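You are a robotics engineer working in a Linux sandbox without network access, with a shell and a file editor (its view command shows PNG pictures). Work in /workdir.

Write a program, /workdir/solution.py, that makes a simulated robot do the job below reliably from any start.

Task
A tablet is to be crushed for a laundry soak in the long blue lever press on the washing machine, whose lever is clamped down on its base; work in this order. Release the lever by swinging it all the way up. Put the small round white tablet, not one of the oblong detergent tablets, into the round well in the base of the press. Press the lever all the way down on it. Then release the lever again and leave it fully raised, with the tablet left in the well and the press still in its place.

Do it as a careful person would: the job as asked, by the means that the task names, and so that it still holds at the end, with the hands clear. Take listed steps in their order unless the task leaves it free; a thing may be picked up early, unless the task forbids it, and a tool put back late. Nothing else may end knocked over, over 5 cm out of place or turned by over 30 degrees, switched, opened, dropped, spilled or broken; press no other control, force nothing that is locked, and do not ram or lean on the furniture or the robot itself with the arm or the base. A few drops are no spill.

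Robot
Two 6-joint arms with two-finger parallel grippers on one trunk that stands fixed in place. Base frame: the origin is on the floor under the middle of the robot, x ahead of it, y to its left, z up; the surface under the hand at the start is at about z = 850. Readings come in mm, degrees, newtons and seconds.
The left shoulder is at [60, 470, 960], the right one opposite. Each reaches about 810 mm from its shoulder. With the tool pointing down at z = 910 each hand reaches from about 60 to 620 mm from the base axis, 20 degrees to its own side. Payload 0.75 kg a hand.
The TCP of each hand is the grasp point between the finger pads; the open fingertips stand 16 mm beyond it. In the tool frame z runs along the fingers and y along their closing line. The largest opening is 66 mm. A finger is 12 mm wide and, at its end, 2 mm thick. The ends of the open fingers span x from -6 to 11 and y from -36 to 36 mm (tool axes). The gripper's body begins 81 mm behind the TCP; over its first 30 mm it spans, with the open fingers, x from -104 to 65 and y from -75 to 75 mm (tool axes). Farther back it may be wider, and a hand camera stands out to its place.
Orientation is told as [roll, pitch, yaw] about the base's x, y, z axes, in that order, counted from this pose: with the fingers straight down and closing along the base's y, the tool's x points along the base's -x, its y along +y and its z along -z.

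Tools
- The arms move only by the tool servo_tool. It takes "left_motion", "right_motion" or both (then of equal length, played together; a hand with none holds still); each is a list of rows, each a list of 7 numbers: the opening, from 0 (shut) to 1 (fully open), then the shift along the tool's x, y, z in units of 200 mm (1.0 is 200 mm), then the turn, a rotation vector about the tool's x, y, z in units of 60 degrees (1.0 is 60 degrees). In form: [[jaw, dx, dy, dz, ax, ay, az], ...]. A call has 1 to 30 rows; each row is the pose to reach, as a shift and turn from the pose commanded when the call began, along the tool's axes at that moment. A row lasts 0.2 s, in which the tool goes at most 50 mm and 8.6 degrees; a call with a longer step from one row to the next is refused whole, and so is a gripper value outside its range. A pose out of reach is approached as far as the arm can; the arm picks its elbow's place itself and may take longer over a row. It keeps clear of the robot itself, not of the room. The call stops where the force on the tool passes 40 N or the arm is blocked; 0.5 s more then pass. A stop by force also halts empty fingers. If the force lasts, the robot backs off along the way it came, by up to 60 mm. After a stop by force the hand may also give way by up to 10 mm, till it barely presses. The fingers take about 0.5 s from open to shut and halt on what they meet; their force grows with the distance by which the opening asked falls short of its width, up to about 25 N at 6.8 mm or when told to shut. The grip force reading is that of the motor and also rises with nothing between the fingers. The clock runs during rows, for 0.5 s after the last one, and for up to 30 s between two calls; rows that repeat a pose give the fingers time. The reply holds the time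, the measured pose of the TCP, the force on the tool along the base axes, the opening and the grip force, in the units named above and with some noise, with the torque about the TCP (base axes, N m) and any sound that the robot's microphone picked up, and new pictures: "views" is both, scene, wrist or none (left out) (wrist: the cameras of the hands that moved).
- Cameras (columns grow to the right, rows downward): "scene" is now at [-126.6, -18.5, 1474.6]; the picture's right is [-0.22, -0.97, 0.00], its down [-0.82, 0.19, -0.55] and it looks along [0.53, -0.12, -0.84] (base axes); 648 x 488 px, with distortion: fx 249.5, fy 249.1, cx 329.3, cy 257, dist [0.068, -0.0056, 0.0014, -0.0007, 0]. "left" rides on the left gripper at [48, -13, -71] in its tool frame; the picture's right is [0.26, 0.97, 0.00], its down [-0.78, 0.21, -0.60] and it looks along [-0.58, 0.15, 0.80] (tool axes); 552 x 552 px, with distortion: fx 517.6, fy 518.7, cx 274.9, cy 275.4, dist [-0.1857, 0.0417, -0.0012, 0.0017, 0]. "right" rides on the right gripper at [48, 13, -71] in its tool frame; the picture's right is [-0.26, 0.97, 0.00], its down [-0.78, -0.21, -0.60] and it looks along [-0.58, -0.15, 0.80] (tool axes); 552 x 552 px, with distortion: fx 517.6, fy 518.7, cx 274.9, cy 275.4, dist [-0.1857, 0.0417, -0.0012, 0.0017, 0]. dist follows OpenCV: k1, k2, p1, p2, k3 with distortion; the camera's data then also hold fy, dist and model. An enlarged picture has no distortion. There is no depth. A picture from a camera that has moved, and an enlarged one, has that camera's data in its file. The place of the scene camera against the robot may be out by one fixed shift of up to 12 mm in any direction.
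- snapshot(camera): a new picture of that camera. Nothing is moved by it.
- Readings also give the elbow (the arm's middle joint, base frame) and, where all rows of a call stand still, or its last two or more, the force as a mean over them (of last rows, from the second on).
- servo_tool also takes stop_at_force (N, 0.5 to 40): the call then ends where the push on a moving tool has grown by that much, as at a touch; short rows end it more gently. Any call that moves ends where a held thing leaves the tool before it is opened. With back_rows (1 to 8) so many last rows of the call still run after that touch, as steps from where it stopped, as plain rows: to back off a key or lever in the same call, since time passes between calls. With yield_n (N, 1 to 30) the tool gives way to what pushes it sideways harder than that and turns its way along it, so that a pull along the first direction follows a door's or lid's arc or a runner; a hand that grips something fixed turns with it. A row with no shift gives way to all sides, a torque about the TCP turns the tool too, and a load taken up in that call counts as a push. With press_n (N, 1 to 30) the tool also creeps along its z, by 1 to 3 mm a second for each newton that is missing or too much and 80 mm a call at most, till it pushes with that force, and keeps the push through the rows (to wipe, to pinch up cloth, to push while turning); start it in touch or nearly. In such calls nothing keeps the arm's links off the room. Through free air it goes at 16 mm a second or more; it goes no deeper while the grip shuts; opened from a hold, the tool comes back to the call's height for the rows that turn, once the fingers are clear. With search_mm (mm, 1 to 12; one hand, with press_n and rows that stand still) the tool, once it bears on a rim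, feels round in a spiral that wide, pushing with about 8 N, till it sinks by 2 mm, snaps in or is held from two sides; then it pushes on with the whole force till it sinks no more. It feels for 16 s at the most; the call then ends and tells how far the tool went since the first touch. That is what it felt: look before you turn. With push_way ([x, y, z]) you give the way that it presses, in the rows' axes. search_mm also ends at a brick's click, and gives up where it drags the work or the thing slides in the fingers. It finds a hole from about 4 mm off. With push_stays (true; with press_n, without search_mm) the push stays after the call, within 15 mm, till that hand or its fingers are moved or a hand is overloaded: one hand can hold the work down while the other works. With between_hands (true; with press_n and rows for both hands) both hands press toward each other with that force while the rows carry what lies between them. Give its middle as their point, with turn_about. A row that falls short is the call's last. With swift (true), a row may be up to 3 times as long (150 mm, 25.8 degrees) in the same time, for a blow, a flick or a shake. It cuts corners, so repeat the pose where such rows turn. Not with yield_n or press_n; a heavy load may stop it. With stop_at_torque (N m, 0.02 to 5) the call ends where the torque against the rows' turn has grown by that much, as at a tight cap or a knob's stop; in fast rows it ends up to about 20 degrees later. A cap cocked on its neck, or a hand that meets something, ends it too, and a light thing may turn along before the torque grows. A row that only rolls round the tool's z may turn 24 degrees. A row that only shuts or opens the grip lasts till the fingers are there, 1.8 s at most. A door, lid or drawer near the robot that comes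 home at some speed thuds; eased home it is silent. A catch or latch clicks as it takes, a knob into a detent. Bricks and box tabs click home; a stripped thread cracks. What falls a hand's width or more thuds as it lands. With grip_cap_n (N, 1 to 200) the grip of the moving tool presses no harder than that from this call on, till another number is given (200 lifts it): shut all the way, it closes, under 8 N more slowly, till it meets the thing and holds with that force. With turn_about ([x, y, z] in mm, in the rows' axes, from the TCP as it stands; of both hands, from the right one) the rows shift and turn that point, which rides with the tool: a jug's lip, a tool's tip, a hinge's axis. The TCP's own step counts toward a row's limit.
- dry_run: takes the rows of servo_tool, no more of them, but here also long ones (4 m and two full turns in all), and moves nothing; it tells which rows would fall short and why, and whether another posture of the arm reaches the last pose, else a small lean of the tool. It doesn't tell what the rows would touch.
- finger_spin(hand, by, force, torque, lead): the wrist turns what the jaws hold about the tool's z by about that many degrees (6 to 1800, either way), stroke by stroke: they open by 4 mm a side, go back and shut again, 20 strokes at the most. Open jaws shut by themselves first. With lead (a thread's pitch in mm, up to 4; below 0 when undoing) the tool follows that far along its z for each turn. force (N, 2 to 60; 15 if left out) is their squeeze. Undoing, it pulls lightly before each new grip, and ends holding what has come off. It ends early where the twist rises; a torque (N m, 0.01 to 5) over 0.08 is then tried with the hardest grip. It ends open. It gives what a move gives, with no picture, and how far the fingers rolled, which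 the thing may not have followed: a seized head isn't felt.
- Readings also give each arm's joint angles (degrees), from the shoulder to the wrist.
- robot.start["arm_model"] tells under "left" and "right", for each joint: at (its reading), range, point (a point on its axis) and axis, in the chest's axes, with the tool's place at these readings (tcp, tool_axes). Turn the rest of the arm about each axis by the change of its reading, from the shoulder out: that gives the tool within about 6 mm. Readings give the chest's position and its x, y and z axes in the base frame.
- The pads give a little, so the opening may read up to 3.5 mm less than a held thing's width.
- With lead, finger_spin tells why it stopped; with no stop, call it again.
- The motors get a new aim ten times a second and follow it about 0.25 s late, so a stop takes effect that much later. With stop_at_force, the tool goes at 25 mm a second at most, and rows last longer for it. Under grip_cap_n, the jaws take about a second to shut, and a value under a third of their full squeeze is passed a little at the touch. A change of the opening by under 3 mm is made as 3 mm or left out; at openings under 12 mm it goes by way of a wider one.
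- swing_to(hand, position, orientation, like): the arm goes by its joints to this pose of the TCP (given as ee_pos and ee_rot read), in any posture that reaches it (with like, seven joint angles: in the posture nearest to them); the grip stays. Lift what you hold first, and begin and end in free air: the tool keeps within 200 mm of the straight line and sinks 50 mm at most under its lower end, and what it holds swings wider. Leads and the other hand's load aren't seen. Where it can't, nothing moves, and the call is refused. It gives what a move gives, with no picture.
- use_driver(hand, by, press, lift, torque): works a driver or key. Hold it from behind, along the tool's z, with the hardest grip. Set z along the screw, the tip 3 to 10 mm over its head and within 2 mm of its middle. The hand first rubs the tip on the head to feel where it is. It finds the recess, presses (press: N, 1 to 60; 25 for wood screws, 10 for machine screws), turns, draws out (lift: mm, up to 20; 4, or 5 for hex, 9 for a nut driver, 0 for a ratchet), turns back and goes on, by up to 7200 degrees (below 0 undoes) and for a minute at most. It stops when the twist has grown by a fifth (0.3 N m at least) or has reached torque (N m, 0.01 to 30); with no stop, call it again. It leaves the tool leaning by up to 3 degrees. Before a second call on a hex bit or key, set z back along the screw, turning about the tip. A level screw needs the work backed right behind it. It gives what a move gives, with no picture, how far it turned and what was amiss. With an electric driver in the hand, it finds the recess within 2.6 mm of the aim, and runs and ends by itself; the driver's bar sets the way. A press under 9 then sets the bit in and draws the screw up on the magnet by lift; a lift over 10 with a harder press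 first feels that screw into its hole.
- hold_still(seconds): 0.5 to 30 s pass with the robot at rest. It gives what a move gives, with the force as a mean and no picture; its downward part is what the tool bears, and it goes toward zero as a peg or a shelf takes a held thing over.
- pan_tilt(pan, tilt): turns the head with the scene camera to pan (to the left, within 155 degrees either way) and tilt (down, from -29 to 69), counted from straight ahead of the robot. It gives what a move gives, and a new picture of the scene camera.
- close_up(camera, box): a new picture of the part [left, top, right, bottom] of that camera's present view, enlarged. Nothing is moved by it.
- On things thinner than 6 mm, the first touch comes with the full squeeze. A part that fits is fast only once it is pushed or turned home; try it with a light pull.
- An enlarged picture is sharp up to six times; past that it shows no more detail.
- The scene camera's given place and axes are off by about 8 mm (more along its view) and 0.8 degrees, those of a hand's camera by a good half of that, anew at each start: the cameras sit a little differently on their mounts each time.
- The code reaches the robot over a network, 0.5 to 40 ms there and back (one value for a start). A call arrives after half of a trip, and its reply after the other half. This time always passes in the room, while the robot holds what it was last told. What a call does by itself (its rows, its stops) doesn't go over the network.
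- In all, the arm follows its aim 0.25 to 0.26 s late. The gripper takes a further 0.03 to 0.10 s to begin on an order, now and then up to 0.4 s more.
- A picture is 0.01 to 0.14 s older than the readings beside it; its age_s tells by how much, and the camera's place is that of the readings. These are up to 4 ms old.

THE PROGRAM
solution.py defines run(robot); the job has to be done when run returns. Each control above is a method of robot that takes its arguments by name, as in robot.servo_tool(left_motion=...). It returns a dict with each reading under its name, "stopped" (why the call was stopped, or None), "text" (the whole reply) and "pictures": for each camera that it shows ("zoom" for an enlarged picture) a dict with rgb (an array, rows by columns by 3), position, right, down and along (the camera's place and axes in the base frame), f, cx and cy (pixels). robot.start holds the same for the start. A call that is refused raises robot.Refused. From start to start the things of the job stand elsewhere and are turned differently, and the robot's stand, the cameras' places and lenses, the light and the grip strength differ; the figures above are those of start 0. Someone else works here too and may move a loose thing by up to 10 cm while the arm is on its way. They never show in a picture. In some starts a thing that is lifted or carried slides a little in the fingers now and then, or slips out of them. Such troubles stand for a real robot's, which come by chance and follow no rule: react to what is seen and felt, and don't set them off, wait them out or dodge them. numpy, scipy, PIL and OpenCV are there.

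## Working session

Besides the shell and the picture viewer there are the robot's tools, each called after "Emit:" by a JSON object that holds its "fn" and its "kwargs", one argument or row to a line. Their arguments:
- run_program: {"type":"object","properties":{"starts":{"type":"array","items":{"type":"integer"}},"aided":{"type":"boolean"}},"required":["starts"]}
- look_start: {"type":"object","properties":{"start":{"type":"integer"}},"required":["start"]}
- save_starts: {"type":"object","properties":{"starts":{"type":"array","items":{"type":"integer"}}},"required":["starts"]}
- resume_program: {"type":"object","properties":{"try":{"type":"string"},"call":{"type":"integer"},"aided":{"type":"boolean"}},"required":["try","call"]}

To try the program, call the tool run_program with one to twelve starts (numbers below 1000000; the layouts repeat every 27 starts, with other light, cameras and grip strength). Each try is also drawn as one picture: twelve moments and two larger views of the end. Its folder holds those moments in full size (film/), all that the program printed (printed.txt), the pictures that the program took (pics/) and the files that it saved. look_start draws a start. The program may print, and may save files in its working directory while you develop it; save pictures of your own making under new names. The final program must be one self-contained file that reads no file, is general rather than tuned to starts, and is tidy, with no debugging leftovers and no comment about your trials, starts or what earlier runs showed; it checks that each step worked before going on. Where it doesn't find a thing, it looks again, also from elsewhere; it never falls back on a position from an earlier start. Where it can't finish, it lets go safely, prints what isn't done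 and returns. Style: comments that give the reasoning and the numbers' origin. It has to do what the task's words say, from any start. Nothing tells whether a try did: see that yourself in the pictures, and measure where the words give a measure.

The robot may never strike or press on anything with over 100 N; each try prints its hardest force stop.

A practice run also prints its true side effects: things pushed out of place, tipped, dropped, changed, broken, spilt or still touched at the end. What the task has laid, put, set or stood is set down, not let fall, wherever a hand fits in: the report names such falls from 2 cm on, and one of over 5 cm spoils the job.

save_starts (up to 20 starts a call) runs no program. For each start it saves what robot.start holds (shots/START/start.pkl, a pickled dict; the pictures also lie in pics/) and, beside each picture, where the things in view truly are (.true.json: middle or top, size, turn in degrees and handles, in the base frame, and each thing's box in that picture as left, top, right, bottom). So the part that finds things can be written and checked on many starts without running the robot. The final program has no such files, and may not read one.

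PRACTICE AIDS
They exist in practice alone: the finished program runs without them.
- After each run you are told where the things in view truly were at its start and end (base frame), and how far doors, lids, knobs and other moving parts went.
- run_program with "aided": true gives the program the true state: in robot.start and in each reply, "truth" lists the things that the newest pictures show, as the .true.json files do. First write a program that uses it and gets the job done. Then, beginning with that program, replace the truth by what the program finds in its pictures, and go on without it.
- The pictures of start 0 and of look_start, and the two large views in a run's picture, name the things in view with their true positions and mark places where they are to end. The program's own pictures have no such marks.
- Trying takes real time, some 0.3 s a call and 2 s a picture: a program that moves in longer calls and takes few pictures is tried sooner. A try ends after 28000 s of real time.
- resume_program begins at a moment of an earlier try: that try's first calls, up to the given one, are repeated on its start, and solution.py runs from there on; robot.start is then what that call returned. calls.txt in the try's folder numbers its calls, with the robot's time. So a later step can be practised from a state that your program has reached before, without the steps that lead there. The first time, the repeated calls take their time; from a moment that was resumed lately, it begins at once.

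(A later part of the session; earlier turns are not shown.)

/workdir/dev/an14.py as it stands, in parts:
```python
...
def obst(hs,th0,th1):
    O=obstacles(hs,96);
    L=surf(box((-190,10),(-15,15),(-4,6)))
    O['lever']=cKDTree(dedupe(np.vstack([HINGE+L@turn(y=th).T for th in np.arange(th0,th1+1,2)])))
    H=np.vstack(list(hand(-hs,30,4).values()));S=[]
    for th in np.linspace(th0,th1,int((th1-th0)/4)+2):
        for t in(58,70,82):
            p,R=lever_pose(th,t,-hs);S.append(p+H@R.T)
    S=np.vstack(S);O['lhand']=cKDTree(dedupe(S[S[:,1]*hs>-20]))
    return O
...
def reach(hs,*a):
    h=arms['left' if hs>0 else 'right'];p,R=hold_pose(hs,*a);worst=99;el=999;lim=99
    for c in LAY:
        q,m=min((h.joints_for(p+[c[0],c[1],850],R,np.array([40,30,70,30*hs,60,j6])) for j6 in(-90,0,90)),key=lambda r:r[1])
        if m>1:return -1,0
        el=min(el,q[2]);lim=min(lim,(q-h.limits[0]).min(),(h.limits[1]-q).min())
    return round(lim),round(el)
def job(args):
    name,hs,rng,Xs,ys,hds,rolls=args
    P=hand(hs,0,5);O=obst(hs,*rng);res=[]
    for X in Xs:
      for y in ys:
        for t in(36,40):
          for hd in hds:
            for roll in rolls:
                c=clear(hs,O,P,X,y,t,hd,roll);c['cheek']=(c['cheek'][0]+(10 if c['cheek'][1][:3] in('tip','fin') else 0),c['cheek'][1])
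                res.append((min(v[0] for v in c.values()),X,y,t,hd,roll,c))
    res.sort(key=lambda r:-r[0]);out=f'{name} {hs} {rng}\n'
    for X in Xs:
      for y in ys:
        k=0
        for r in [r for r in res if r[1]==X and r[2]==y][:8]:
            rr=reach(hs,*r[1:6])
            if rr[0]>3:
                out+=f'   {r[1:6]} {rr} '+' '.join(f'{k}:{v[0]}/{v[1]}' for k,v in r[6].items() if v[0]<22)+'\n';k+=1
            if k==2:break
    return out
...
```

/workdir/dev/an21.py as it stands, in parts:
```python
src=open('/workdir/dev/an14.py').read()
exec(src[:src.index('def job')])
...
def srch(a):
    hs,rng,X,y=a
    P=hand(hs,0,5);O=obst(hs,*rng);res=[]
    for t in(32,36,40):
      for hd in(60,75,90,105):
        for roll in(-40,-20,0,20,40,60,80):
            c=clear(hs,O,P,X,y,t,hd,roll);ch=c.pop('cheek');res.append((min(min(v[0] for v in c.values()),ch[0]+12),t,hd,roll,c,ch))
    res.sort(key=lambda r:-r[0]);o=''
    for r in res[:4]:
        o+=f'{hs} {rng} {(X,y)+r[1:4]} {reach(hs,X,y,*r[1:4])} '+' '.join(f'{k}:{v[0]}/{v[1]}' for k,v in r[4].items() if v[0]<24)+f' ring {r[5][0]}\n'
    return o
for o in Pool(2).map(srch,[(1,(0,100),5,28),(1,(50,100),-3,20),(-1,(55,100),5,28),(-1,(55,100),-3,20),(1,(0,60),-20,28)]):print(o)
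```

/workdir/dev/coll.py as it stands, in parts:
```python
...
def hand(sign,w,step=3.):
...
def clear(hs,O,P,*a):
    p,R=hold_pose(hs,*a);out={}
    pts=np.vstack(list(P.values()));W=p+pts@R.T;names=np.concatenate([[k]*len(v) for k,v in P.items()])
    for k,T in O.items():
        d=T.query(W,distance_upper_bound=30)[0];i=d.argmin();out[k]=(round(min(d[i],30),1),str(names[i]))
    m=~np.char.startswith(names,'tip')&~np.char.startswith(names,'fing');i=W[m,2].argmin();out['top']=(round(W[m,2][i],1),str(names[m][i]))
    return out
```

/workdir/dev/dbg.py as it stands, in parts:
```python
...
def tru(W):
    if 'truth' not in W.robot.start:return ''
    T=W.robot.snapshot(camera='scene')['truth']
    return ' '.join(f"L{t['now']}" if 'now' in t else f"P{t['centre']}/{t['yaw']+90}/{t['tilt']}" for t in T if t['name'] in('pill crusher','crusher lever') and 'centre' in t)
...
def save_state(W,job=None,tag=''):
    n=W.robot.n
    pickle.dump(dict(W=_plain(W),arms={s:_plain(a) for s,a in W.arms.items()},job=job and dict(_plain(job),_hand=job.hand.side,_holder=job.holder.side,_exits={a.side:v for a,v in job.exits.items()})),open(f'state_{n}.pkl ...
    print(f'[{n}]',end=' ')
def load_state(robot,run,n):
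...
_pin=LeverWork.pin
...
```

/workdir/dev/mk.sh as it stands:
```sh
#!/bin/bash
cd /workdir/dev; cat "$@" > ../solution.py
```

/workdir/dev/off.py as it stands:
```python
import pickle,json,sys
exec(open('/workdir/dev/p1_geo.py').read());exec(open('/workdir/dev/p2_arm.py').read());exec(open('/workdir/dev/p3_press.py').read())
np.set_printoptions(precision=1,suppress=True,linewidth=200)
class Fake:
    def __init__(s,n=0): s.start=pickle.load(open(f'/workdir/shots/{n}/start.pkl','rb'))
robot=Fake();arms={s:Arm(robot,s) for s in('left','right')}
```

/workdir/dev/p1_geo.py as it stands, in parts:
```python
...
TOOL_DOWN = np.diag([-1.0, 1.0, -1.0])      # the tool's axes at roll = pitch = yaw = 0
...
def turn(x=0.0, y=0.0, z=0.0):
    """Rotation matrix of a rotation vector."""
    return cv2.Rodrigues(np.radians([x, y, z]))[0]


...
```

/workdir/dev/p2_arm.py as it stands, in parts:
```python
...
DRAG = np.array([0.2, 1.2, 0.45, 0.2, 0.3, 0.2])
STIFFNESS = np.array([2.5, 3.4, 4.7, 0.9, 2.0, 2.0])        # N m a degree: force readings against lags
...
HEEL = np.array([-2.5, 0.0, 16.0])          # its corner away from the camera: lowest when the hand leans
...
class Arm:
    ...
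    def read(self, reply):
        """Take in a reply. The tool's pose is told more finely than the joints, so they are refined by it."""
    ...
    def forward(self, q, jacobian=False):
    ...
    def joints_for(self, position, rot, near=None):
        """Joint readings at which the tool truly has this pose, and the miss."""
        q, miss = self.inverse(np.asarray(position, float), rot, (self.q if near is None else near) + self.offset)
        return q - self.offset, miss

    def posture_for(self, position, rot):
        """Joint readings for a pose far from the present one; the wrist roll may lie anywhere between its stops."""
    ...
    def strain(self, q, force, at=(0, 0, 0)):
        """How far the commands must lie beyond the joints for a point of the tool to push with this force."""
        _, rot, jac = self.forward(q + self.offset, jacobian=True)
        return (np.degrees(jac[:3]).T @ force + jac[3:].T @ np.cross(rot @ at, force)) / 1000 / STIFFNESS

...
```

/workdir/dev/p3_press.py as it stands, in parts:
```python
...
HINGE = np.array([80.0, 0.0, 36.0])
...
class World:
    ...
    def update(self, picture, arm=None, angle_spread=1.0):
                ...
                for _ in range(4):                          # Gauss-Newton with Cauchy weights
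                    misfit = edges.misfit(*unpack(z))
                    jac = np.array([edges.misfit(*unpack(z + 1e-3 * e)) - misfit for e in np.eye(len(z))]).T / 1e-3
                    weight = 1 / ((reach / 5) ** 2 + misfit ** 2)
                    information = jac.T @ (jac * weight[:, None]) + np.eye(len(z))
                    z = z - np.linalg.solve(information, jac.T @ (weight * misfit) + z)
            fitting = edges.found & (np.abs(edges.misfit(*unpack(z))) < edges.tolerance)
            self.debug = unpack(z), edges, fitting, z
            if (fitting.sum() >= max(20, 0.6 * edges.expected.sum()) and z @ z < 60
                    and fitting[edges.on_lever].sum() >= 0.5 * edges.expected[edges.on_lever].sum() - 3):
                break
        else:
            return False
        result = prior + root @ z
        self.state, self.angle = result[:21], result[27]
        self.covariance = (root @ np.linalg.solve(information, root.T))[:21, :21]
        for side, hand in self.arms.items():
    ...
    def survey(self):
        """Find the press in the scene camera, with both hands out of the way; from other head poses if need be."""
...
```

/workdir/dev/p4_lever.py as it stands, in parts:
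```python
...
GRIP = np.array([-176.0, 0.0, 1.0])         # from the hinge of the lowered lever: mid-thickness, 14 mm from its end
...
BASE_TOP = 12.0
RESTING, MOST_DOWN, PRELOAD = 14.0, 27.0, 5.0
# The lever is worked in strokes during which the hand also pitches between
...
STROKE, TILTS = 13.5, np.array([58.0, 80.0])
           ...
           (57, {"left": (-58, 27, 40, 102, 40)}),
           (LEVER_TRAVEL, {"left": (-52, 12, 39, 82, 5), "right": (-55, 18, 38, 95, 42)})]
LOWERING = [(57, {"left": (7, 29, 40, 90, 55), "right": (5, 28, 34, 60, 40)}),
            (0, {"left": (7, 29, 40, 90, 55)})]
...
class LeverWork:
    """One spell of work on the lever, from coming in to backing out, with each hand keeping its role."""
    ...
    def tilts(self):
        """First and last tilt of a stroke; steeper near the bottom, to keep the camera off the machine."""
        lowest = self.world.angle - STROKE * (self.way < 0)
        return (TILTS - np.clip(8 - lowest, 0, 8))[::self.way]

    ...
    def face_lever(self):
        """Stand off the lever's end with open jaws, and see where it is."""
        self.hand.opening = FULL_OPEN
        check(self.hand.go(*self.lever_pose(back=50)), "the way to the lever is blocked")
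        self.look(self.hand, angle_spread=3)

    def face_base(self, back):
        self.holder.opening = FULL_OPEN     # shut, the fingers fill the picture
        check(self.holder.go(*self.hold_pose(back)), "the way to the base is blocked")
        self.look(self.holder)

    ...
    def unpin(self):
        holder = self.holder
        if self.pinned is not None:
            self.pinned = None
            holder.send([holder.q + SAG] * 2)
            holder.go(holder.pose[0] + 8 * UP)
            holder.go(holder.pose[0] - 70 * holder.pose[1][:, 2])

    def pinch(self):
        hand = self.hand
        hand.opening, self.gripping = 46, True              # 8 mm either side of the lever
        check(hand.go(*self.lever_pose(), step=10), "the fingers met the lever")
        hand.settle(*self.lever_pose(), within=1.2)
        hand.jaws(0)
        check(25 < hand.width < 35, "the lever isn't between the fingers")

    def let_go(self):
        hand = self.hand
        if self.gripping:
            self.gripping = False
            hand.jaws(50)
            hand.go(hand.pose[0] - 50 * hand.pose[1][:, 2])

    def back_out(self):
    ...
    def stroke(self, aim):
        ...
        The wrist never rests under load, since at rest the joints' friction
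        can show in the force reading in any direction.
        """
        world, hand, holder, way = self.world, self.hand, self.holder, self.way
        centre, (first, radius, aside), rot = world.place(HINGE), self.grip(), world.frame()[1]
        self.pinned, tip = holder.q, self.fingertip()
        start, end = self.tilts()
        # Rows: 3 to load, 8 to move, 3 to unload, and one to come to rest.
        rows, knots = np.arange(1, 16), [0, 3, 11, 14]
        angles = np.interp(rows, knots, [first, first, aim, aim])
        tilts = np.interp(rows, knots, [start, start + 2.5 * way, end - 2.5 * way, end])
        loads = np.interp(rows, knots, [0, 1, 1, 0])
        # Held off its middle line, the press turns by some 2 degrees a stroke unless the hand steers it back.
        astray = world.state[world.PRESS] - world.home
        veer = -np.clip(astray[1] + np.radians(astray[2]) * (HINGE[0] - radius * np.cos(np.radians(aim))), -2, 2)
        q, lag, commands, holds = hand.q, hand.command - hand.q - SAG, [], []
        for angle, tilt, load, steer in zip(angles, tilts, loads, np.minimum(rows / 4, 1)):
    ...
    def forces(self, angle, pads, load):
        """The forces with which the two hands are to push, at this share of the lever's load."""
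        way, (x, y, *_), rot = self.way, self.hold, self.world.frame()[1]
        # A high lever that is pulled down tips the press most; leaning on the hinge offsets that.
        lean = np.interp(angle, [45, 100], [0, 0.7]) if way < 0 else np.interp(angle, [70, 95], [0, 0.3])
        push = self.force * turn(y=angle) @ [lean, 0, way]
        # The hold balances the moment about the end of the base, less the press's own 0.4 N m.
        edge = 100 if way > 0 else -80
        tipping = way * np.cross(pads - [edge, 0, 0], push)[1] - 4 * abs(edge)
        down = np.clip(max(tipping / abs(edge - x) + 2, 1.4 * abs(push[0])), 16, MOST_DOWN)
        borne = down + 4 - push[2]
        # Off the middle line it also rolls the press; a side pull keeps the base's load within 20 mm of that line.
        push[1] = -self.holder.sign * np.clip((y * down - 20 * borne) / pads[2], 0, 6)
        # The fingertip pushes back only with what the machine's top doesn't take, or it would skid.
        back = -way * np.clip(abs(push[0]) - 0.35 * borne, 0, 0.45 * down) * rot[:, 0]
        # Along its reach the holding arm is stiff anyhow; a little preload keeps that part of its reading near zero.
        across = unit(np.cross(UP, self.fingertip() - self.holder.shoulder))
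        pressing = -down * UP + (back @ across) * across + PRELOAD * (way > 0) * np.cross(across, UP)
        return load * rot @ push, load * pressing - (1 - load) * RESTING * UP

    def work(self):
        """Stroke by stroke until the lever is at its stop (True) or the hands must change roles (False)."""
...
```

View /tmp/m.png

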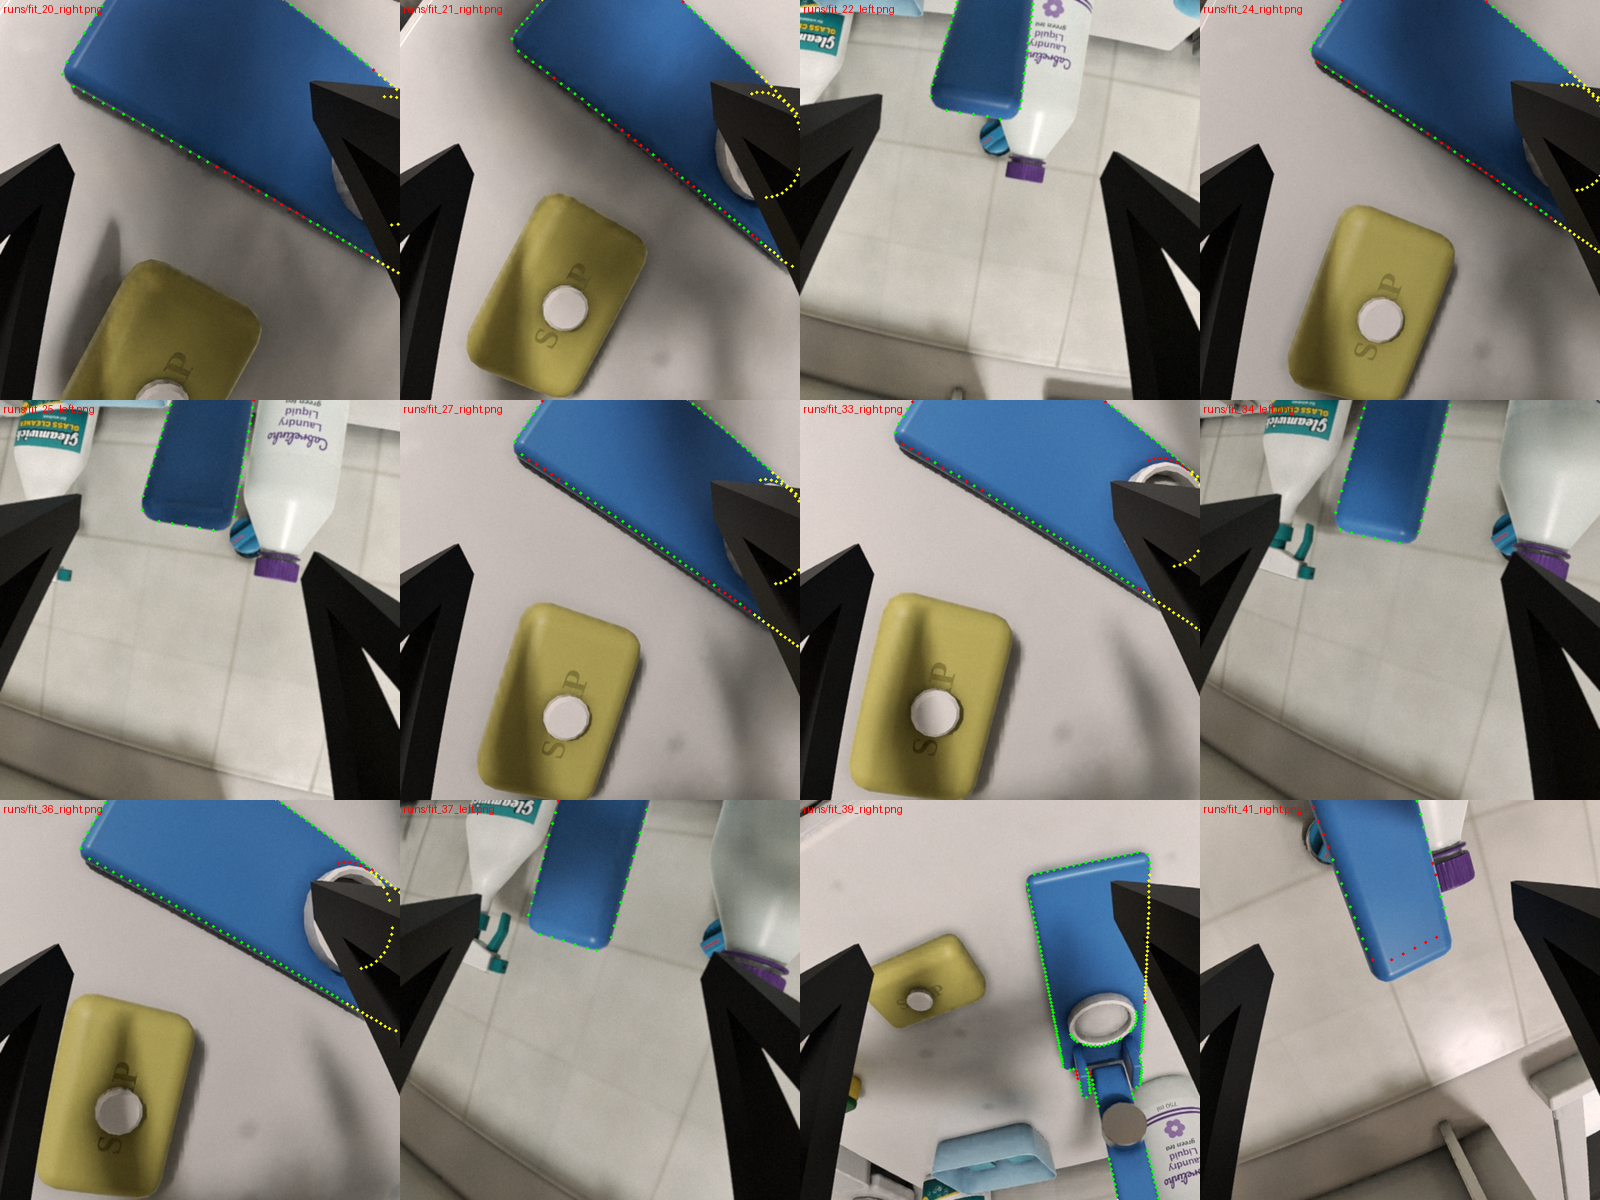

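```bash
cd /workdir/dev; cat an10.py an11.py; cat > an22.py <<'E'
exec(open('/workdir/dev/off.py').read())
PAD=np.array([2.7,0,5.])
def axes(sign,angle,tilt,tw):
    return turn(y=angle)@turn(x=sign*np.interp(angle,[50,100],[0,tw]))@turn(y=-angle-tilt)@TOOL_DOWN
def reading(h,q,lag):
    _,R,J=h.forward(q,jacobian=True)
    Jm=np.vstack([np.degrees(J[:3])/1000,J[3:]])
    return np.linalg.solve(Jm.T,STIFFNESS*lag)[:3]
def stroke(side,c,a0,a1,t0,t1,tw,f,lean):
    h=arms[side];way=np.sign(a1-a0);q=None;out=[];el=99
    for k in np.linspace(0,1,5):
        a=a0+(a1-a0)*k;R=axes(h.sign,a,t0+(t1-t0)*k,tw);p=np.array([*c,850])+HINGE+turn(y=a)@[-176,0,1]-R@PAD
        if q is None:
            try:q=h.posture_for(p,R)
            except Trouble:return None
            continue
        n,m=h.joints_for(p,R,q)
        if m>2:return None
        F=f*turn(y=a)@[lean,0,way]
        out.append((np.linalg.norm(reading(h,n,DRAG*np.clip((n-q)*5,-1,1)+h.strain(n,F,PAD))),np.abs(n-q)[1:3].min()));q=n;el=min(el,q[2])
    o=np.array(out);return round(o[:,0].max()),round(o[:,1].min(),1),round(el)
if __name__=='__main__':
  for side,c in(('right',(400,-50)),('right',(490,3)),('right',(462,50)),('left',(462,50)),('right',(496,14))):
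    for a0,a1,lean in((88,100,.3),(100,88,.7),(100,88,.3),(80,68,.4)):
        print(side,c,a0,a1,lean,[(t0,t1,stroke(side,c,a0,a1,t0,t1,25,21,lean)) for t0,t1 in((58,80),(80,58),(70,92),(92,70),(80,80))])
E
python3 an22.py
```

```text
exec(open('/workdir/dev/off.py').read())
a=arms['right']
TF=np.array([.5,3.4,2.1,.2,.5,.2])
def JT(q):
    J=a.forward(q,True)[2].copy();J[:3]=np.degrees(J[:3])/1000
    return J.T
def under(t,h): return turn(z=h)@turn(y=-t)@TOOL_DOWN
def pose(c,th,t,psi,r=178): return np.array([c[0],c[1],850])+HINGE+turn(y=th)@[-r,0,1],turn(*(turn(y=th)@[-psi,0,0]))@under(t,0)
L=30
for (p0,p1) in((50,15),(50,20),(50,25),(60,20),(60,25),(40,25)):
  for (t0,t1,D) in((60,80,12.5),):
    print('psi from',p0,'to',p1,t0,t1,D)
    for c in[(383,0),(400,-50),(440,-5),(490,3),(462,50),(440,56),(401,50),(490,56)]:
        s=f'  {str(c):10s}'
        for th0 in np.arange(0,99,D):
            q=np.array([60,40,60,-50,70,90.]);qs=[];bad=False
            for u in np.linspace(0,1,5):
                th=th0+u*D
                q,m=a.joints_for(*pose(c,th,t0+u*(t1-t0),np.interp(th,[p0,100],[0,p1])),q);qs.append(q);bad|=m>1
            R=[]
            for u,q0,q1 in zip(np.linspace(.125,.875,4),qs,qs[1:]):
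                w=np.linalg.solve(JT((q0+q1)/2),TF*np.tanh((q1-q0)/.15))
                R.append(np.linalg.norm(w[:3]+L*turn(y=th0+u*D)@UP))
            s+=f' {min(max(R),99):3.0f}{"!" if bad else " "}({min(x[2] for x in qs):2.0f})'
        print(s)
exec(open('/workdir/dev/coll.py').read())
def search(name,hs,th0,Xs,ys,ts,hds,rolls):
    O=obstacles(hs,th0);P=hand(hs,0,6);res=[]
    for X,y,t,hd,roll in itertools.product(Xs,ys,ts,hds,rolls):
        p,R=hold_pose(hs,X,y,t,hd,roll);W=p+np.vstack([P['rail'],P['cam'],P['brk']])@R.T
        if W[:,2].min()<12:continue
        c=clear(hs,O,P,X,y,t,hd,roll)
        sc=min(v[0]+(12 if v[1].startswith(('tip','fing')) else 0) for v in c.values())
        res.append((sc,X,y,t,hd,roll,c))
    res.sort(key=lambda r:-r[0]);print(name)
    for r in res[:8]:print(r[:6],{k:v for k,v in r[6].items() if v[0]<25})
search('L near',1,0,(-60,-66),(10,13),(47,50),(105,112,120),(90,))
search('R near upper',-1,56,(-85,-70),(0,10),(30,35,40,45),(60,75,90,105),(60,75,90,105,-90,0))
search('R near upper',-1,68,(-85,-70),(0,10),(30,35,40,45),(60,75,90,105),(60,75,90,105,-90,0))
search('L far',1,0,(52,),(27,),(35,40,45,50),(60,75,90,105),(90,-90))
search('R far',-1,0,(52,),(27,),(35,40,45,50),(60,75,90,105,120),(90,-90))
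right (400, -50) 88 100 0.3 [(58, 80, (31, np.float64(0.1), 87)), (80, 58, (44, np.float64(0.1), 81)), (70, 92, (30, np.float64(0.5), 95)), (92, 70, (42, np.float64(0.2), 90)), (80, 80, (41, np.float64(0.3), 96))]
right (400, -50) 100 88 0.7 [(58, 80, (48, np.float64(0.1), 86)), (80, 58, (25, np.float64(0.1), 83)), (70, 92, (45, np.float64(0.2), 94)), (92, 70, (24, np.float64(0.5), 92)), (80, 80, (41, np.float64(0.3), 96))]
right (400, -50) 100 88 0.3 [(58, 80, (45, np.float64(0.1), 86)), (80, 58, (25, np.float64(0.1), 83)), (70, 92, (43, np.float64(0.2), 94)), (92, 70, (24, np.float64(0.5), 92)), (80, 80, (40, np.float64(0.3), 96))]
right (400, -50) 80 68 0.4 [(58, 80, (41, np.float64(0.1), 88)), (80, 58, (27, np.float64(0.1), 85)), (70, 92, (32, np.float64(0.6), 96)), (92, 70, (21, np.float64(0.1), 93)), (80, 80, (30, np.float64(0.0), 98))]
right (490, 3) 88 100 0.3 [(58, 80, (38, np.float64(0.1), 52)), (80, 58, (78, np.float64(0.6), 38)), (70, 92, (35, np.float64(0.0), 64)), (92, 70, (58, np.float64(0.0), 56)), (80, 80, (46, np.float64(0.6), 63))]
right (490, 3) 100 88 0.7 [(58, 80, (68, np.float64(0.6), 49)), (80, 58, (42, np.float64(0.1), 44)), (70, 92, (58, np.float64(0.0), 62)), (92, 70, (33, np.float64(0.0), 60)), (80, 80, (47, np.float64(0.6), 65))]
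right (490, 3) 100 88 0.3 [(58, 80, (65, np.float64(0.6), 49)), (80, 58, (42, np.float64(0.1), 44)), (70, 92, (56, np.float64(0.0), 62)), (92, 70, (32, np.float64(0.0), 60)), (80, 80, (45, np.float64(0.6), 65))]
right (490, 3) 80 68 0.4 [(58, 80, (56, np.float64(0.4), 56)), (80, 58, (37, np.float64(0.1), 52)), (70, 92, (48, np.float64(0.2), 67)), (92, 70, (32, np.float64(0.1), 64)), (80, 80, (39, np.float64(0.0), 70))]
right (462, 50) 88 100 0.3 [(58, 80, (57, np.float64(0.5), 39)), (80, 58, (223, np.float64(0.7), 19)), (70, 92, (38, np.float64(0.3), 54)), (92, 70, (65, np.float64(0.0), 46)), (80, 80, (49, np.float64(0.3), 55))]
right (462, 50) 100 88 0.7 [(58, 80, (86, np.float64(0.7), 38)), (80, 58, (97, np.float64(0.5), 27)), (70, 92, (63, np.float64(0.0), 53)), (92, 70, (40, np.float64(0.3), 49)), (80, 80, (51, np.float64(0.3), 56))]
right (462, 50) 100 88 0.3 [(58, 80, (83, np.float64(0.7), 38)), (80, 58, (99, np.float64(0.5), 27)), (70, 92, (60, np.float64(0.0), 53)), (92, 70, (40, np.float64(0.3), 49)), (80, 80, (49, np.float64(0.3), 56))]
right (462, 50) 80 68 0.4 [(58, 80, (72, np.float64(0.2), 42)), (80, 58, (67, np.float64(0.4), 34)), (70, 92, (54, np.float64(0.1), 56)), (92, 70, (41, np.float64(0.2), 51)), (80, 80, (31, np.float64(0.0), 59))]
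left (462, 50) 88 100 0.3 [(58, 80, (30, np.float64(0.0), 75)), (80, 58, (50, np.float64(0.0), 67)), (70, 92, (32, np.float64(0.1), 84)), (92, 70, (47, np.float64(0.2), 78)), (80, 80, (43, np.float64(0.5), 84))]
left (462, 50) 100 88 0.7 [(58, 80, (53, np.float64(0.0), 73)), (80, 58, (25, np.float64(0.0), 70)), (70, 92, (50, np.float64(0.2), 82)), (92, 70, (29, np.float64(0.1), 81)), (80, 80, (43, np.float64(0.5), 85))]
left (462, 50) 100 88 0.3 [(58, 80, (50, np.float64(0.0), 73)), (80, 58, (24, np.float64(0.0), 70)), (70, 92, (47, np.float64(0.2), 82)), (92, 70, (28, np.float64(0.1), 81)), (80, 80, (42, np.float64(0.5), 85))]
left (462, 50) 80 68 0.4 [(58, 80, (45, np.float64(0.2), 78)), (80, 58, (27, np.float64(0.1), 76)), (70, 92, (34, np.float64(0.0), 87)), (92, 70, (20, np.float64(0.1), 85)), (80, 80, (32, np.float64(0.1), 89))]
right (496, 14) 88 100 0.3 [(58, 80, (46, np.float64(0.2), 45)), (80, 58, (124, np.float64(0.8), 27)), (70, 92, (37, np.float64(0.0), 58)), (92, 70, (63, np.float64(0.2), 49)), (80, 80, (48, np.float64(0.6), 58))]
right (496, 14) 100 88 0.7 [(58, 80, (79, np.float64(0.8), 42)), (80, 58, (58, np.float64(0.2), 36)), (70, 92, (62, np.float64(0.2), 56)), (92, 70, (35, np.float64(0.0), 54)), (80, 80, (49, np.float64(0.6), 59))]
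right (496, 14) 100 88 0.3 [(58, 80, (75, np.float64(0.8), 42)), (80, 58, (59, np.float64(0.2), 36)), (70, 92, (60, np.float64(0.2), 56)), (92, 70, (34, np.float64(0.0), 54)), (80, 80, (47, np.float64(0.6), 59))]
right (496, 14) 80 68 0.4 [(58, 80, (62, np.float64(0.2), 50)), (80, 58, (44, np.float64(0.0), 45)), (70, 92, (51, np.float64(0.0), 62)), (92, 70, (35, np.float64(0.0), 59)), (80, 80, (43, np.float64(0.0), 65))]
```

```bash
cd /workdir/dev; cat > an23.py <<'E'
src=open('/workdir/dev/an22.py').read();exec(src[:src.index("if __name__")])
from multiprocessing import Pool
def job(a):
    side,c=a;o=''
    for a0,a1,lean in((57,68,0),(68,79,0),(79,90,.1),(90,101,.3),(100,89,.5),(89,78,.5),(78,67,.4),(67,56,.3)):
        s=f'{side} {c} {a0:3d}>{a1:3d}'
        for mid in(69,77,85,93,101,109):
            w=np.sign(a1-a0)*11;r=stroke(side,c,a0,a1,mid-w,mid+w,25,22,lean)
            s+=f' | {mid}:'+(f'{r[0]:3d}({r[2]:2d})' if r else '  -    ')
        o+=s+'\n'
    return o
for o in Pool(2).map(job,[('right',(383,0)),('right',(400,-50)),('right',(495,3)),('right',(467,50)),('right',(480,-50))]):print(o)
E
python3 an23.py
```

```text
right (383, 0)  57> 68 | 69: 31(77) | 77: 25(81) | 85: 21(85) | 93: 21(87) | 101: 21(89) | 109: 33(90)
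right (383, 0)  68> 79 | 69: 30(77) | 77: 30(82) | 85: 24(86) | 93: 23(89) | 101: 36(91) | 109: 36(91)
right (383, 0)  79> 90 | 69: 29(77) | 77: 28(83) | 85: 26(87) | 93: 38(90) | 101: 38(91) | 109: 39(89)
right (383, 0)  90>101 | 69: 31(77) | 77: 31(83) | 85: 41(87) | 93: 41(90) | 101: 42(88) | 109: 42(84)
right (383, 0) 100> 89 | 69: 28(72) | 77: 24(79) | 85: 27(84) | 93: 39(88) | 101: 39(91) | 109: 39(88)
right (383, 0)  89> 78 | 69: 30(72) | 77: 30(79) | 85: 22(84) | 93: 32(88) | 101: 36(91) | 109: 36(91)
right (383, 0)  78> 67 | 69: 31(72) | 77: 32(78) | 85: 21(83) | 93: 20(87) | 101: 33(89) | 109: 33(91)
right (383, 0)  67> 56 | 69: 32(74) | 77: 23(78) | 85: 19(82) | 93: 18(85) | 101: 18(87) | 109: 31(88)

right (400, -50)  57> 68 | 69: 27(89) | 77: 22(94) | 85: 21(97) | 93: 21(99) | 101: 25(99) | 109: 33(99)
right (400, -50)  68> 79 | 69: 27(88) | 77: 25(93) | 85: 24(97) | 93: 24(99) | 101: 35(99) | 109: 35(99)
right (400, -50)  79> 90 | 69: 28(88) | 77: 28(93) | 85: 27(97) | 93: 38(99) | 101: 38(99) | 109: 39(98)
right (400, -50)  90>101 | 69: 32(87) | 77: 32(92) | 85: 41(97) | 93: 41(98) | 101: 41(96) | 109: 42(93)
right (400, -50) 100> 89 | 69: 25(82) | 77: 25(89) | 85: 34(94) | 93: 39(98) | 101: 38(99) | 109: 38(97)
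right (400, -50)  89> 78 | 69: 27(84) | 77: 23(90) | 85: 23(95) | 93: 36(99) | 101: 35(99) | 109: 35(99)
right (400, -50)  78> 67 | 69: 28(85) | 77: 23(90) | 85: 21(95) | 93: 20(98) | 101: 33(99) | 109: 32(99)
right (400, -50)  67> 56 | 69: 25(87) | 77: 19(91) | 85: 18(95) | 93: 18(98) | 101: 21(99) | 109: 30(99)

right (495, 3)  57> 68 | 69: 33(60) | 77: 32(66) | 85: 21(71) | 93: 20(74) | 101: 39(76) | 109: 39(73)
right (495, 3)  68> 79 | 69: 34(57) | 77: 31(64) | 85: 23(70) | 93: 41(73) | 101: 41(74) | 109: 42(71)
right (495, 3)  79> 90 | 69: 35(53) | 77: 30(62) | 85: 27(68) | 93: 44(71) | 101: 45(69) | 109: 46(65)
right (495, 3)  90>101 | 69: 41(49) | 77: 34(58) | 85: 47(65) | 93: 48(65) | 101: 50(62) | 109: 53(56)
right (495, 3) 100> 89 | 69: 45(42) | 77: 33(54) | 85: 46(62) | 93: 46(67) | 101: 46(67) | 109: 48(64)
right (495, 3)  89> 78 | 69: 40(47) | 77: 33(57) | 85: 22(65) | 93: 42(70) | 101: 42(73) | 109: 43(70)
right (495, 3)  78> 67 | 69: 38(51) | 77: 34(60) | 85: 22(67) | 93: 39(71) | 101: 39(74) | 109: 39(74)
right (495, 3)  67> 56 | 69: 36(56) | 77: 34(63) | 85: 19(68) | 93: 18(72) | 101: 36(74) | 109: 36(75)

right (467, 50)  57> 68 | 69: 48(44) | 77: 41(52) | 85: 38(57) | 93: 21(61) | 101: 41(63) | 109: 42(62)
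right (467, 50)  68> 79 | 69: 51(41) | 77: 40(51) | 85: 36(58) | 93: 26(62) | 101: 44(64) | 109: 45(61)
right (467, 50)  79> 90 | 69: 55(39) | 77: 40(50) | 85: 35(57) | 93: 46(62) | 101: 47(61) | 109: 50(56)
right (467, 50)  90>101 | 69: 63(37) | 77: 43(48) | 85: 49(56) | 93: 50(57) | 101: 53(53) | 109: 59(46)
right (467, 50) 100> 89 | 69:146(22) | 77: 48(42) | 85: 48(52) | 93: 48(58) | 101: 49(59) | 109: 51(55)
right (467, 50)  89> 78 | 69: 93(28) | 77: 47(44) | 85: 39(53) | 93: 44(59) | 101: 44(63) | 109: 45(61)
right (467, 50)  78> 67 | 69: 72(33) | 77: 46(46) | 85: 40(54) | 93: 20(59) | 101: 41(63) | 109: 41(64)
right (467, 50)  67> 56 | 69: 58(38) | 77: 46(48) | 85: 41(54) | 93: 19(59) | 101: 39(61) | 109: 39(63)

right (480, -50)  57> 68 | 69: 26(79) | 77: 22(84) | 85: 21(88) | 93: 22(91) | 101: 35(92) | 109: 36(91)
right (480, -50)  68> 79 | 69: 25(77) | 77: 24(83) | 85: 23(87) | 93: 38(90) | 101: 38(91) | 109: 38(88)
right (480, -50)  79> 90 | 69: 27(74) | 77: 26(80) | 85: 30(85) | 93: 41(88) | 101: 41(87) | 109: 42(83)
right (480, -50)  90>101 | 69: 31(70) | 77: 30(77) | 85: 44(82) | 93: 44(82) | 101: 45(80) | 109: 46(76)
right (480, -50) 100> 89 | 69: 25(66) | 77: 23(74) | 85: 42(80) | 93: 42(84) | 101: 42(84) | 109: 42(82)
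right (480, -50)  89> 78 | 69: 27(69) | 77: 25(77) | 85: 24(83) | 93: 39(87) | 101: 39(89) | 109: 39(87)
right (480, -50)  78> 67 | 69: 28(73) | 77: 26(79) | 85: 20(85) | 93: 36(89) | 101: 35(91) | 109: 35(91)
right (480, -50)  67> 56 | 69: 28(77) | 77: 19(82) | 85: 18(86) | 93: 18(90) | 101: 33(92) | 109: 32(92)
```

```bash
cd /workdir/dev; cat > an24.py <<'E'
src=open('/workdir/dev/an14.py').read()
exec(src[:src.index('def job')].replace('for t in(58,70,82):','for t in np.array([-11,0,11])+np.interp(th,[55,80],[69,79]):'))
TIP=HEEL+[0,0,-1]
LAY=[(383,0),(400,-50),(490,-50),(490,3),(401,50),(470,56)]
def srch(a):
    hs,rng,X,y,rolls=a
    P=hand(hs,0,5);O=obst(hs,*rng);res=[]
    for t in(32,36,40):
      for hd in(60,70,80,90,100):
        for roll in rolls:
            c=clear(hs,O,P,X,y,t,hd,roll);ch=c.pop('cheek');res.append((min(min(v[0] for v in c.values()),ch[0]+12),t,hd,roll,c,ch))
    res.sort(key=lambda r:-r[0]);o=''
    for r in res[:4]:
        o+=f'{hs} {rng} {(X,y)+r[1:4]} {reach(hs,X,y,*r[1:4])} '+' '.join(f'{k}:{v[0]}/{v[1]}' for k,v in r[4].items() if v[0]<24)+f' ring {r[5][0]}\n'
    return o
R=(-10,0,10)
for o in Pool(2).map(srch,[(1,(55,100),-55,15,R),(-1,(55,100),-55,15,R),(1,(55,100),-65,22,R),(-1,(55,100),-65,22,R),(1,(55,100),-3,24,R),(-1,(55,100),-3,24,R),(-1,(55,100),-3,24,(20,30,40)),(1,(0,60),5,29,(0,20,40,55))]):print(o)
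E
python3 an24.py
```

```text
1 (55, 100) (-55, 15, 40, 90, 0) (23, 69) lhand:20.9/cam top:20.1/brk ring 30
1 (55, 100) (-55, 15, 40, 100, 0) (19, 61) lever:21.2/rail lhand:21.6/cam top:20.1/brk ring 30
1 (55, 100) (-55, 15, 40, 80, 0) (26, 75) lhand:19.8/cam top:20.1/brk ring 30
1 (55, 100) (-55, 15, 40, 90, -10) (23, 69) top:18.8/brk ring 30

-1 (55, 100) (-55, 15, 36, 90, -10) (24, 69) lever:23.8/cam lhand:17.4/cam soap:18.6/brk ring 30
-1 (55, 100) (-55, 15, 40, 80, 0) (28, 78) lhand:20.0/cam soap:17.3/fing1 top:20.1/brk ring 30
-1 (55, 100) (-55, 15, 40, 80, -10) (28, 78) lhand:17.2/rail soap:16.5/fing1 top:18.8/brk ring 30
-1 (55, 100) (-55, 15, 40, 90, -10) (25, 73) lhand:23.6/cam soap:14.1/brk top:18.8/brk ring 30

1 (55, 100) (-65, 22, 36, 90, -10) (25, 70) lhand:21.4/cam ring 30
1 (55, 100) (-65, 22, 40, 80, 0) (28, 79) lhand:21.8/cam top:20.1/brk ring 30
1 (55, 100) (-65, 22, 40, 90, 0) (26, 74) lhand:22.8/cam top:20.1/brk ring 30
1 (55, 100) (-65, 22, 40, 100, 0) (22, 67) lhand:23.4/cam top:20.1/brk ring 30

-1 (55, 100) (-65, 22, 40, 80, 0) (30, 82) lhand:20.7/cam soap:20.8/fing1 top:20.1/brk ring 30
-1 (55, 100) (-65, 22, 36, 90, -10) (26, 73) lhand:20.0/cam soap:19.0/fing1 ring 30
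-1 (55, 100) (-65, 22, 40, 80, -10) (30, 82) lhand:22.7/wrist soap:20.7/rail top:18.8/brk ring 30
-1 (55, 100) (-65, 22, 40, 70, 0) (26, 85) lhand:17.7/wrist top:20.1/brk ring 30

1 (55, 100) (-3, 24, 40, 70, -10) (22, 68) lever:17.3/cam lhand:19.2/rail top:18.8/brk ring 4.8
1 (55, 100) (-3, 24, 40, 70, 0) (22, 68) lever:16.0/cam top:20.1/brk ring 5.4
1 (55, 100) (-3, 24, 40, 60, 10) (15, 71) lever:15.3/cam lhand:20.8/rail top:18.8/brk ring 5.6
1 (55, 100) (-3, 24, 40, 80, -10) (20, 62) lever:15.1/cam top:18.8/brk ring 5.2

-1 (55, 100) (-3, 24, 40, 70, -10) (24, 72) lever:17.0/cam lhand:18.4/rail soap:10.8/fing1 top:18.8/brk ring 4.8
-1 (55, 100) (-3, 24, 40, 60, 10) (16, 74) lever:15.1/cam lhand:19.2/rail soap:10.5/brk top:18.8/brk ring 5.6
-1 (55, 100) (-3, 24, 36, 70, -10) (15, 67) lever:10.3/cam lhand:12.6/rail soap:14.5/fing1 ring 4.5
-1 (55, 100) (-3, 24, 40, 60, 0) (6, 74) lever:18.0/cam lhand:10.3/rail soap:13.0/fing1 top:20.1/brk ring 5.0

-1 (55, 100) (-3, 24, 36, 60, 30) (24, 70) lever:17.0/cam lhand:16.9/cam soap:16.6/fing-1 ring 7.8
-1 (55, 100) (-3, 24, 36, 60, 40) (24, 70) lever:22.4/rail lhand:14.6/cam soap:14.2/fing-1 ring 9.4
-1 (55, 100) (-3, 24, 36, 70, 30) (23, 67) lever:18.1/cam lhand:20.7/cam soap:13.7/fing-1 ring 9.3
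-1 (55, 100) (-3, 24, 36, 80, 30) (21, 63) lever:18.4/rail lhand:22.2/cam soap:12.3/fing-1 ring 10.7

1 (0, 60) (5, 29, 40, 90, 55) (15, 54) lever:13.1/rail cup:19.3/brk ring 9.0
1 (0, 60) (5, 29, 40, 100, 40) (9, 42) lever:13.3/tip-1 cup:13.1/brk ring 8.9
1 (0, 60) (5, 29, 40, 90, 40) (15, 54) lever:12.6/tip-1 ring 8.8
1 (0, 60) (5, 29, 40, 80, 55) (19, 62) lever:12.3/tip-1 ring 9.0
```

```bash
cd /workdir/dev; python3 - <<'E'
s=open('p4_lever.py').read()
s=s.replace('{"left": (-52, 12, 39, 82, 5), "right": (-55, 18, 38, 95, 42)}','{"left": (-58, 16, 38, 82, 0), "right": (-58, 16, 38, 80, 0)}')
s=s.replace('(57, {"left": (7, 29, 40, 90, 55), "right": (5, 28, 34, 60, 40)})','(57, {"left": (-4, 24, 39, 70, 0), "right": (-4, 24, 37, 70, 0)})')
s=s.replace("return (TILTS - np.clip(8 - lowest, 0, 8))[::self.way]","return (TILTS + np.interp(lowest, [0, 8, 50, 62], [-8, 0, 0, 8]))[::self.way]")
s=s.replace("np.interp(angle, [45, 100], [0, 0.7])","np.interp(angle, [45, 100], [0, 0.6])")
open('p4_lever.py','w').write(s)
s=open('p3_press.py').read()
s=s.replace("0.6 * edges.expected.sum()","0.5 * edges.expected.sum()")
open('p3_press.py','w').write(s)
E
cat > e23.py <<'E'
def run(robot):
    W,job=load_state(robot,'033_start2',139);f=job.force
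    job.back_out();W.survey()
    for goal in(100,0):
      while 1:
        job=LeverWork(W,goal,f)
        try:
            ok=job.work()
        except Slip as e: print('SLIP',e);job.back_out();W.survey();return
        job.back_out();W.survey();f=job.force;save_state(W)
        if ok:break
E
./mk.sh p1_geo.py p2_arm.py p3_press.py p4_lever.py dbg.py e23.py
```

```text
(no output)
```

Emit:
{"fn": "resume_program", "kwargs": {
  "try": "033_start2",
  "call": 139,
  "aided": true
}}

```text
start 2: the program ran to its end; ended at 730 s after 388 calls; force stops 0; side effects: none; picture: runs/035_start2/film.png
truly, at the start (base frame, mm): crusher lever middle [437.0, 25.0, 885.0], turned to 0.0 degrees (shut -100.0, open 0.0); tablet middle [430.0, -95.0, 879.0], turned 90.0 degrees; pill crusher top [470.0, 25.0, 863.0], turned -90.0 degrees; gall soap bar middle [430.0, -95.0, 863.0], turned 90.0 degrees; button middle [450.0, 125.0, 852.0], turned 90.0 degrees; pill crusher middle [440.0, 25.0, 872.0], turned -90.0 degrees; washing machine program dial middle [299.0, -65.0, 776.0], turned to -0.0 degrees (shut 0.0, open 315.0); sponge middle [500.0, -280.0, 866.0]; washing machine soap drawer middle [390.0, 116.0, 770.0], slid to 0.0 (shut 0.0, open 200.0); washing machine power button middle [307.0, -220.0, 760.0], slid to -0.0 (shut 0.0, open 2.0); tumble dryer start button middle [287.0, 305.0, 760.0], slid to -0.0 (shut 0.0, open 2.0); dosing cup middle [600.0, 165.0, 880.0], turned 90.0 degrees; washing machine start button middle [307.0, -325.0, 760.0], slid to -0.0 (shut 0.0, open 2.0)
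truly, at the end (base frame, mm): crusher lever middle [453.0, 20.0, 885.0], turned to 0.0 degrees (shut -100.0, open 0.0); tablet middle [430.0, -95.0, 879.0], turned 90.0 degrees; pill crusher top [485.0, 21.0, 863.0], turned -89.0 degrees; sponge middle [500.0, -280.0, 866.0]; cleaning cloth middle [468.0, 402.0, 853.0], its own corners [[579.0, 288.0, 854.0], [584.0, 505.0, 853.0], [364.0, 512.0, 854.0], [359.0, 294.0, 853.0]], 100% lying open; button middle [450.0, 125.0, 852.0], turned 90.0 degrees; gall soap bar middle [430.0, -95.0, 863.0], turned 90.0 degrees; dosing cup middle [600.0, 165.0, 880.0], turned 90.0 degrees; bottle cap middle [700.0, 45.0, 1063.0], turned -90.0 degrees; spray bottle trigger middle [807.0, -238.0, 1075.0], turned to -0.0 degrees (shut 0.0, open 20.0); pill crusher middle [455.0, 20.0, 872.0], turned -89.0 degrees; detergent tablet middle [699.0, -205.0, 861.0], turned 102.0 degrees; washing machine soap drawer middle [390.0, 116.0, 770.0], slid to 0.0 (shut 0.0, open 200.0); spray bottle middle [800.0, -275.0, 985.0], turned -100.0 degrees; laundry liquid bottle middle [700.0, 45.0, 959.0], turned -90.0 degrees; detergent tablet middle [699.0, -145.0, 861.0], turned 108.0 degrees
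truly, parts that move: crusher lever turns from -100 (shut) to 0 (open) degrees: 0 at the start, -96.8 to 0 on the way, 0 at the end; washing machine program dial turns from 0 (shut) to 315 (open) degrees: -0 at the start, -0 to -0 on the way, -0 at the end; washing machine soap drawer slides from 0 (shut) to 200 (open) mm: 0 at the start, 0 to 0 on the way, 0 at the end; washing machine power button slides from 0 (shut) to 2 (open) mm: -0 at the start, -0 to -0 on the way, -0 at the end; tumble dryer start button slides from 0 (shut) to 2 (open) mm: -0 at the start, -0 to -0 on the way, -0 at the end; washing machine start button slides from 0 (shut) to 2 (open) mm: -0 at the start, -0 to -0 on the way, -0 at the end; tumble dryer power button slides from 0 (shut) to 2 (open) mm: -0 at the start, -0 to -0 on the way, -0 at the end; spray bottle trigger turns from 0 (shut) to 20 (open) degrees: -0 at the start, -0 to -0 on the way, -0 at the end
  1s 209/227 z0 a55.9 [448.7  20.6   2.3];[155] f=20.3 [ -4.   9. -27.] 54.8>66.3 at=[ 64.2 171.3  -2.1] w=29.8 | H [ 1.  -0.5  0.3] [-0.4  0.7 12.2] L-60.4 P[459.0, 21.0, 872.0]/-4.0/0
[180] f=22.5 [ -6.  10. -27.] 62.3>74.6 at=[ 75.2 175.2   1.7] w=29.5 | H [-2.   0.5 -0. ] [ 1.6  2.8 14.4] L-70.3 P[465.0, 21.0, 872.0]/-6.0/0
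[206] f=21.8 [ -5.  10. -27.] 72.3>81.1 at=[ 81.  177.4   2.6] w=29.9 | H [-0.1 -0.8 -0.1] [ 4.7  7.8 12.8] L-75.7 P[475.0, 20.0, 872.0]/-7.0/0
[233] f=22.0 [ -4.   9. -27.] 77.0>88.7 at=[ 88.5 175.8   2.5] w=29.2 | H [-2.1 -0.6  0. ] [ 7.1  7.8 12.8] L-82.6 P[482.0, 20.0, 872.0]/-8.0/0
[260] f=22.2 [ -3.   9. -27.] 84.1>92.1 at=[ 91.9 178.4   3.3] w=28.6 | H [-0.8 -0.  -0.3] [-1.3 -0.6 10.7] L-86.7 P[487.0, 20.0, 872.0]/-6.0/0
[282] f=22.4 [ -0.   7. -27.] 88.4>104.0 at=[102.4 181.9   3.8] w=27.3 | H [ 1.8 -1.6 -0.1] [ 8.5  8.6 15.7] L-96.7 P[490.0, 22.0, 872.0]/-5.0/0
  23s 221/247 z6 a98.4 [490.4  17.7  -4.5];[321] [328] f=19.9 [  3.  -3. -27.] 97.9>87.7 at=[ 94.4 170.4   8.8] w=29.1 | H [-11.4   5.1  -0.1] [-17.3 -11.   16.4] L-94.2 P[476.0, 27.0, 873.0]/2.0/1
[351] f=27.3 [  5.  -5. -27.] 95.4>82.6 at=[ 81.7 171.5  -1.2] w=28.8 | H [-3.5 -0.5  0. ] [-0.3 -0.6 15.3] L-80.9 P[473.0, 27.0, 873.0]/5.0/0
[375] f=26.3 [  3.  -3. -27.] 81.9>69.6 at=[ 68.1 173.4  -0.9] w=29.2 | H [ 0.2 -2.8 -0.3] [-13.6 -12.3  14.3] L-66.1 P[476.0, 26.0, 872.0]/4.0/0
[403] f=24.7 [  1.  -1. -27.] 67.4>57.0 at=[ 55.5 173.   -0.7] w=28.9 | H [-1.1 -2.3 -0.2] [-11.9  -8.7  13.7] L-53.1 P[475.0, 26.0, 872.0]/5.0/0
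  39s 214/217 z0 a54.1 [474.6  22.5   4.4];[442] [449] f=23.1 [  0.   0. -22.] 54.5>43.5 at=[ 41.7 175.6   2.1] w=29.2 | H [-6.2 -1.2  0. ] [10.7 -9.  16.5] L-39.7 P[469.0, 23.0, 872.0]/2.0/0
f=21.1 [  0.   0. -16.] 40.6>30.5 at=[ 30.4 177.4   2.3] w=29.4 | H [-6.1 -0.5 -0. ] [-3.3  0.4 16.3] L-28.9 P[462.0, 22.0, 872.0]/0.0/0
f=21.1 [  0.   0. -16.] 29.5>19.6 at=[ 20.1 177.1   1.4] w=29.4 | H [-3.6 -0.3 -0.2] [ 1.1 -2.7 15.8] L-19.2 P[458.0, 21.0, 872.0]/0.0/0
f=21.6 [  0.   0. -16.] 19.5>9.7 at=[ 10.9 176.2   0.5] w=29.7 | H [-2.  -0.5  0.2] [ 7.8 -6.8 17.2] L-10.6 P[456.0, 20.0, 872.0]/1.0/0
f=22.9 [  0.   0. -16.] 11.1>-4.0 at=[ -4.3 179.2  -0.5] w=27.0 | H [-0.9  1.7 -0.1] [-7.5  4.5 12.8] L-0.0 P[455.0, 20.0, 872.0]/1.0/0
  48r BAD 45/86 z3 a-4.3 [456.8  18.9   0.9]
SLIP the press isn't where it was
  49s 167/172 z0 a-3.8 [455.   17.    1.2];
```

```bash
cd /workdir/dev; python3 - <<'E'
s=open('p4_lever.py').read()
s=s.replace("rows, knots = np.arange(1, 16), [0, 3, 11, 14]","rows, knots = np.arange(1, MOVE + 8), [0, 3, 3 + MOVE, 6 + MOVE]")
s=s.replace("RESTING, MOST_DOWN, PRELOAD = 14.0, 27.0, 5.0","RESTING, MOST_DOWN, PRELOAD, MOVE = 14.0, 27.0, 5.0, 8")
open('p4_lever.py','w').write(s)
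E
cat > e24.py <<'E'
def one(job,way,hold,aim,f):
    W=job.world;job.way=way;job.spot=GRIP-[0,0,2*way];job.hold=hold;job.force=f
    job.face_base(80);job.face_lever();_pin(job);job.pinch();job.stroke(aim);job.let_go();job.unpin()
def run(robot):
    global MOVE,MOST_DOWN,PRELOAD
    W,job=load_state(robot,'035_start2',180);print(tru(W))
    for X,MOVE,MOST_DOWN,PRELOAD in((-58,4,27,5),(-58,16,27,5),(-35,8,27,5),(-58,8,27,0),(-58,8,32,0),(-80,8,27,0)):
        print('##',X,MOVE,MOST_DOWN,PRELOAD)
        try:
            one(job,1,(X,16,38,80 if X<-50 else 70,0),W.angle+12,22)
            MOVE,MOST_DOWN=8,27
            one(job,-1,(-4,24,37,70,0),62,22)
        except Slip as e:print(e);break
E
./mk.sh p1_geo.py p2_arm.py p3_press.py p4_lever.py dbg.py e24.py
```

```text
(no output)
```

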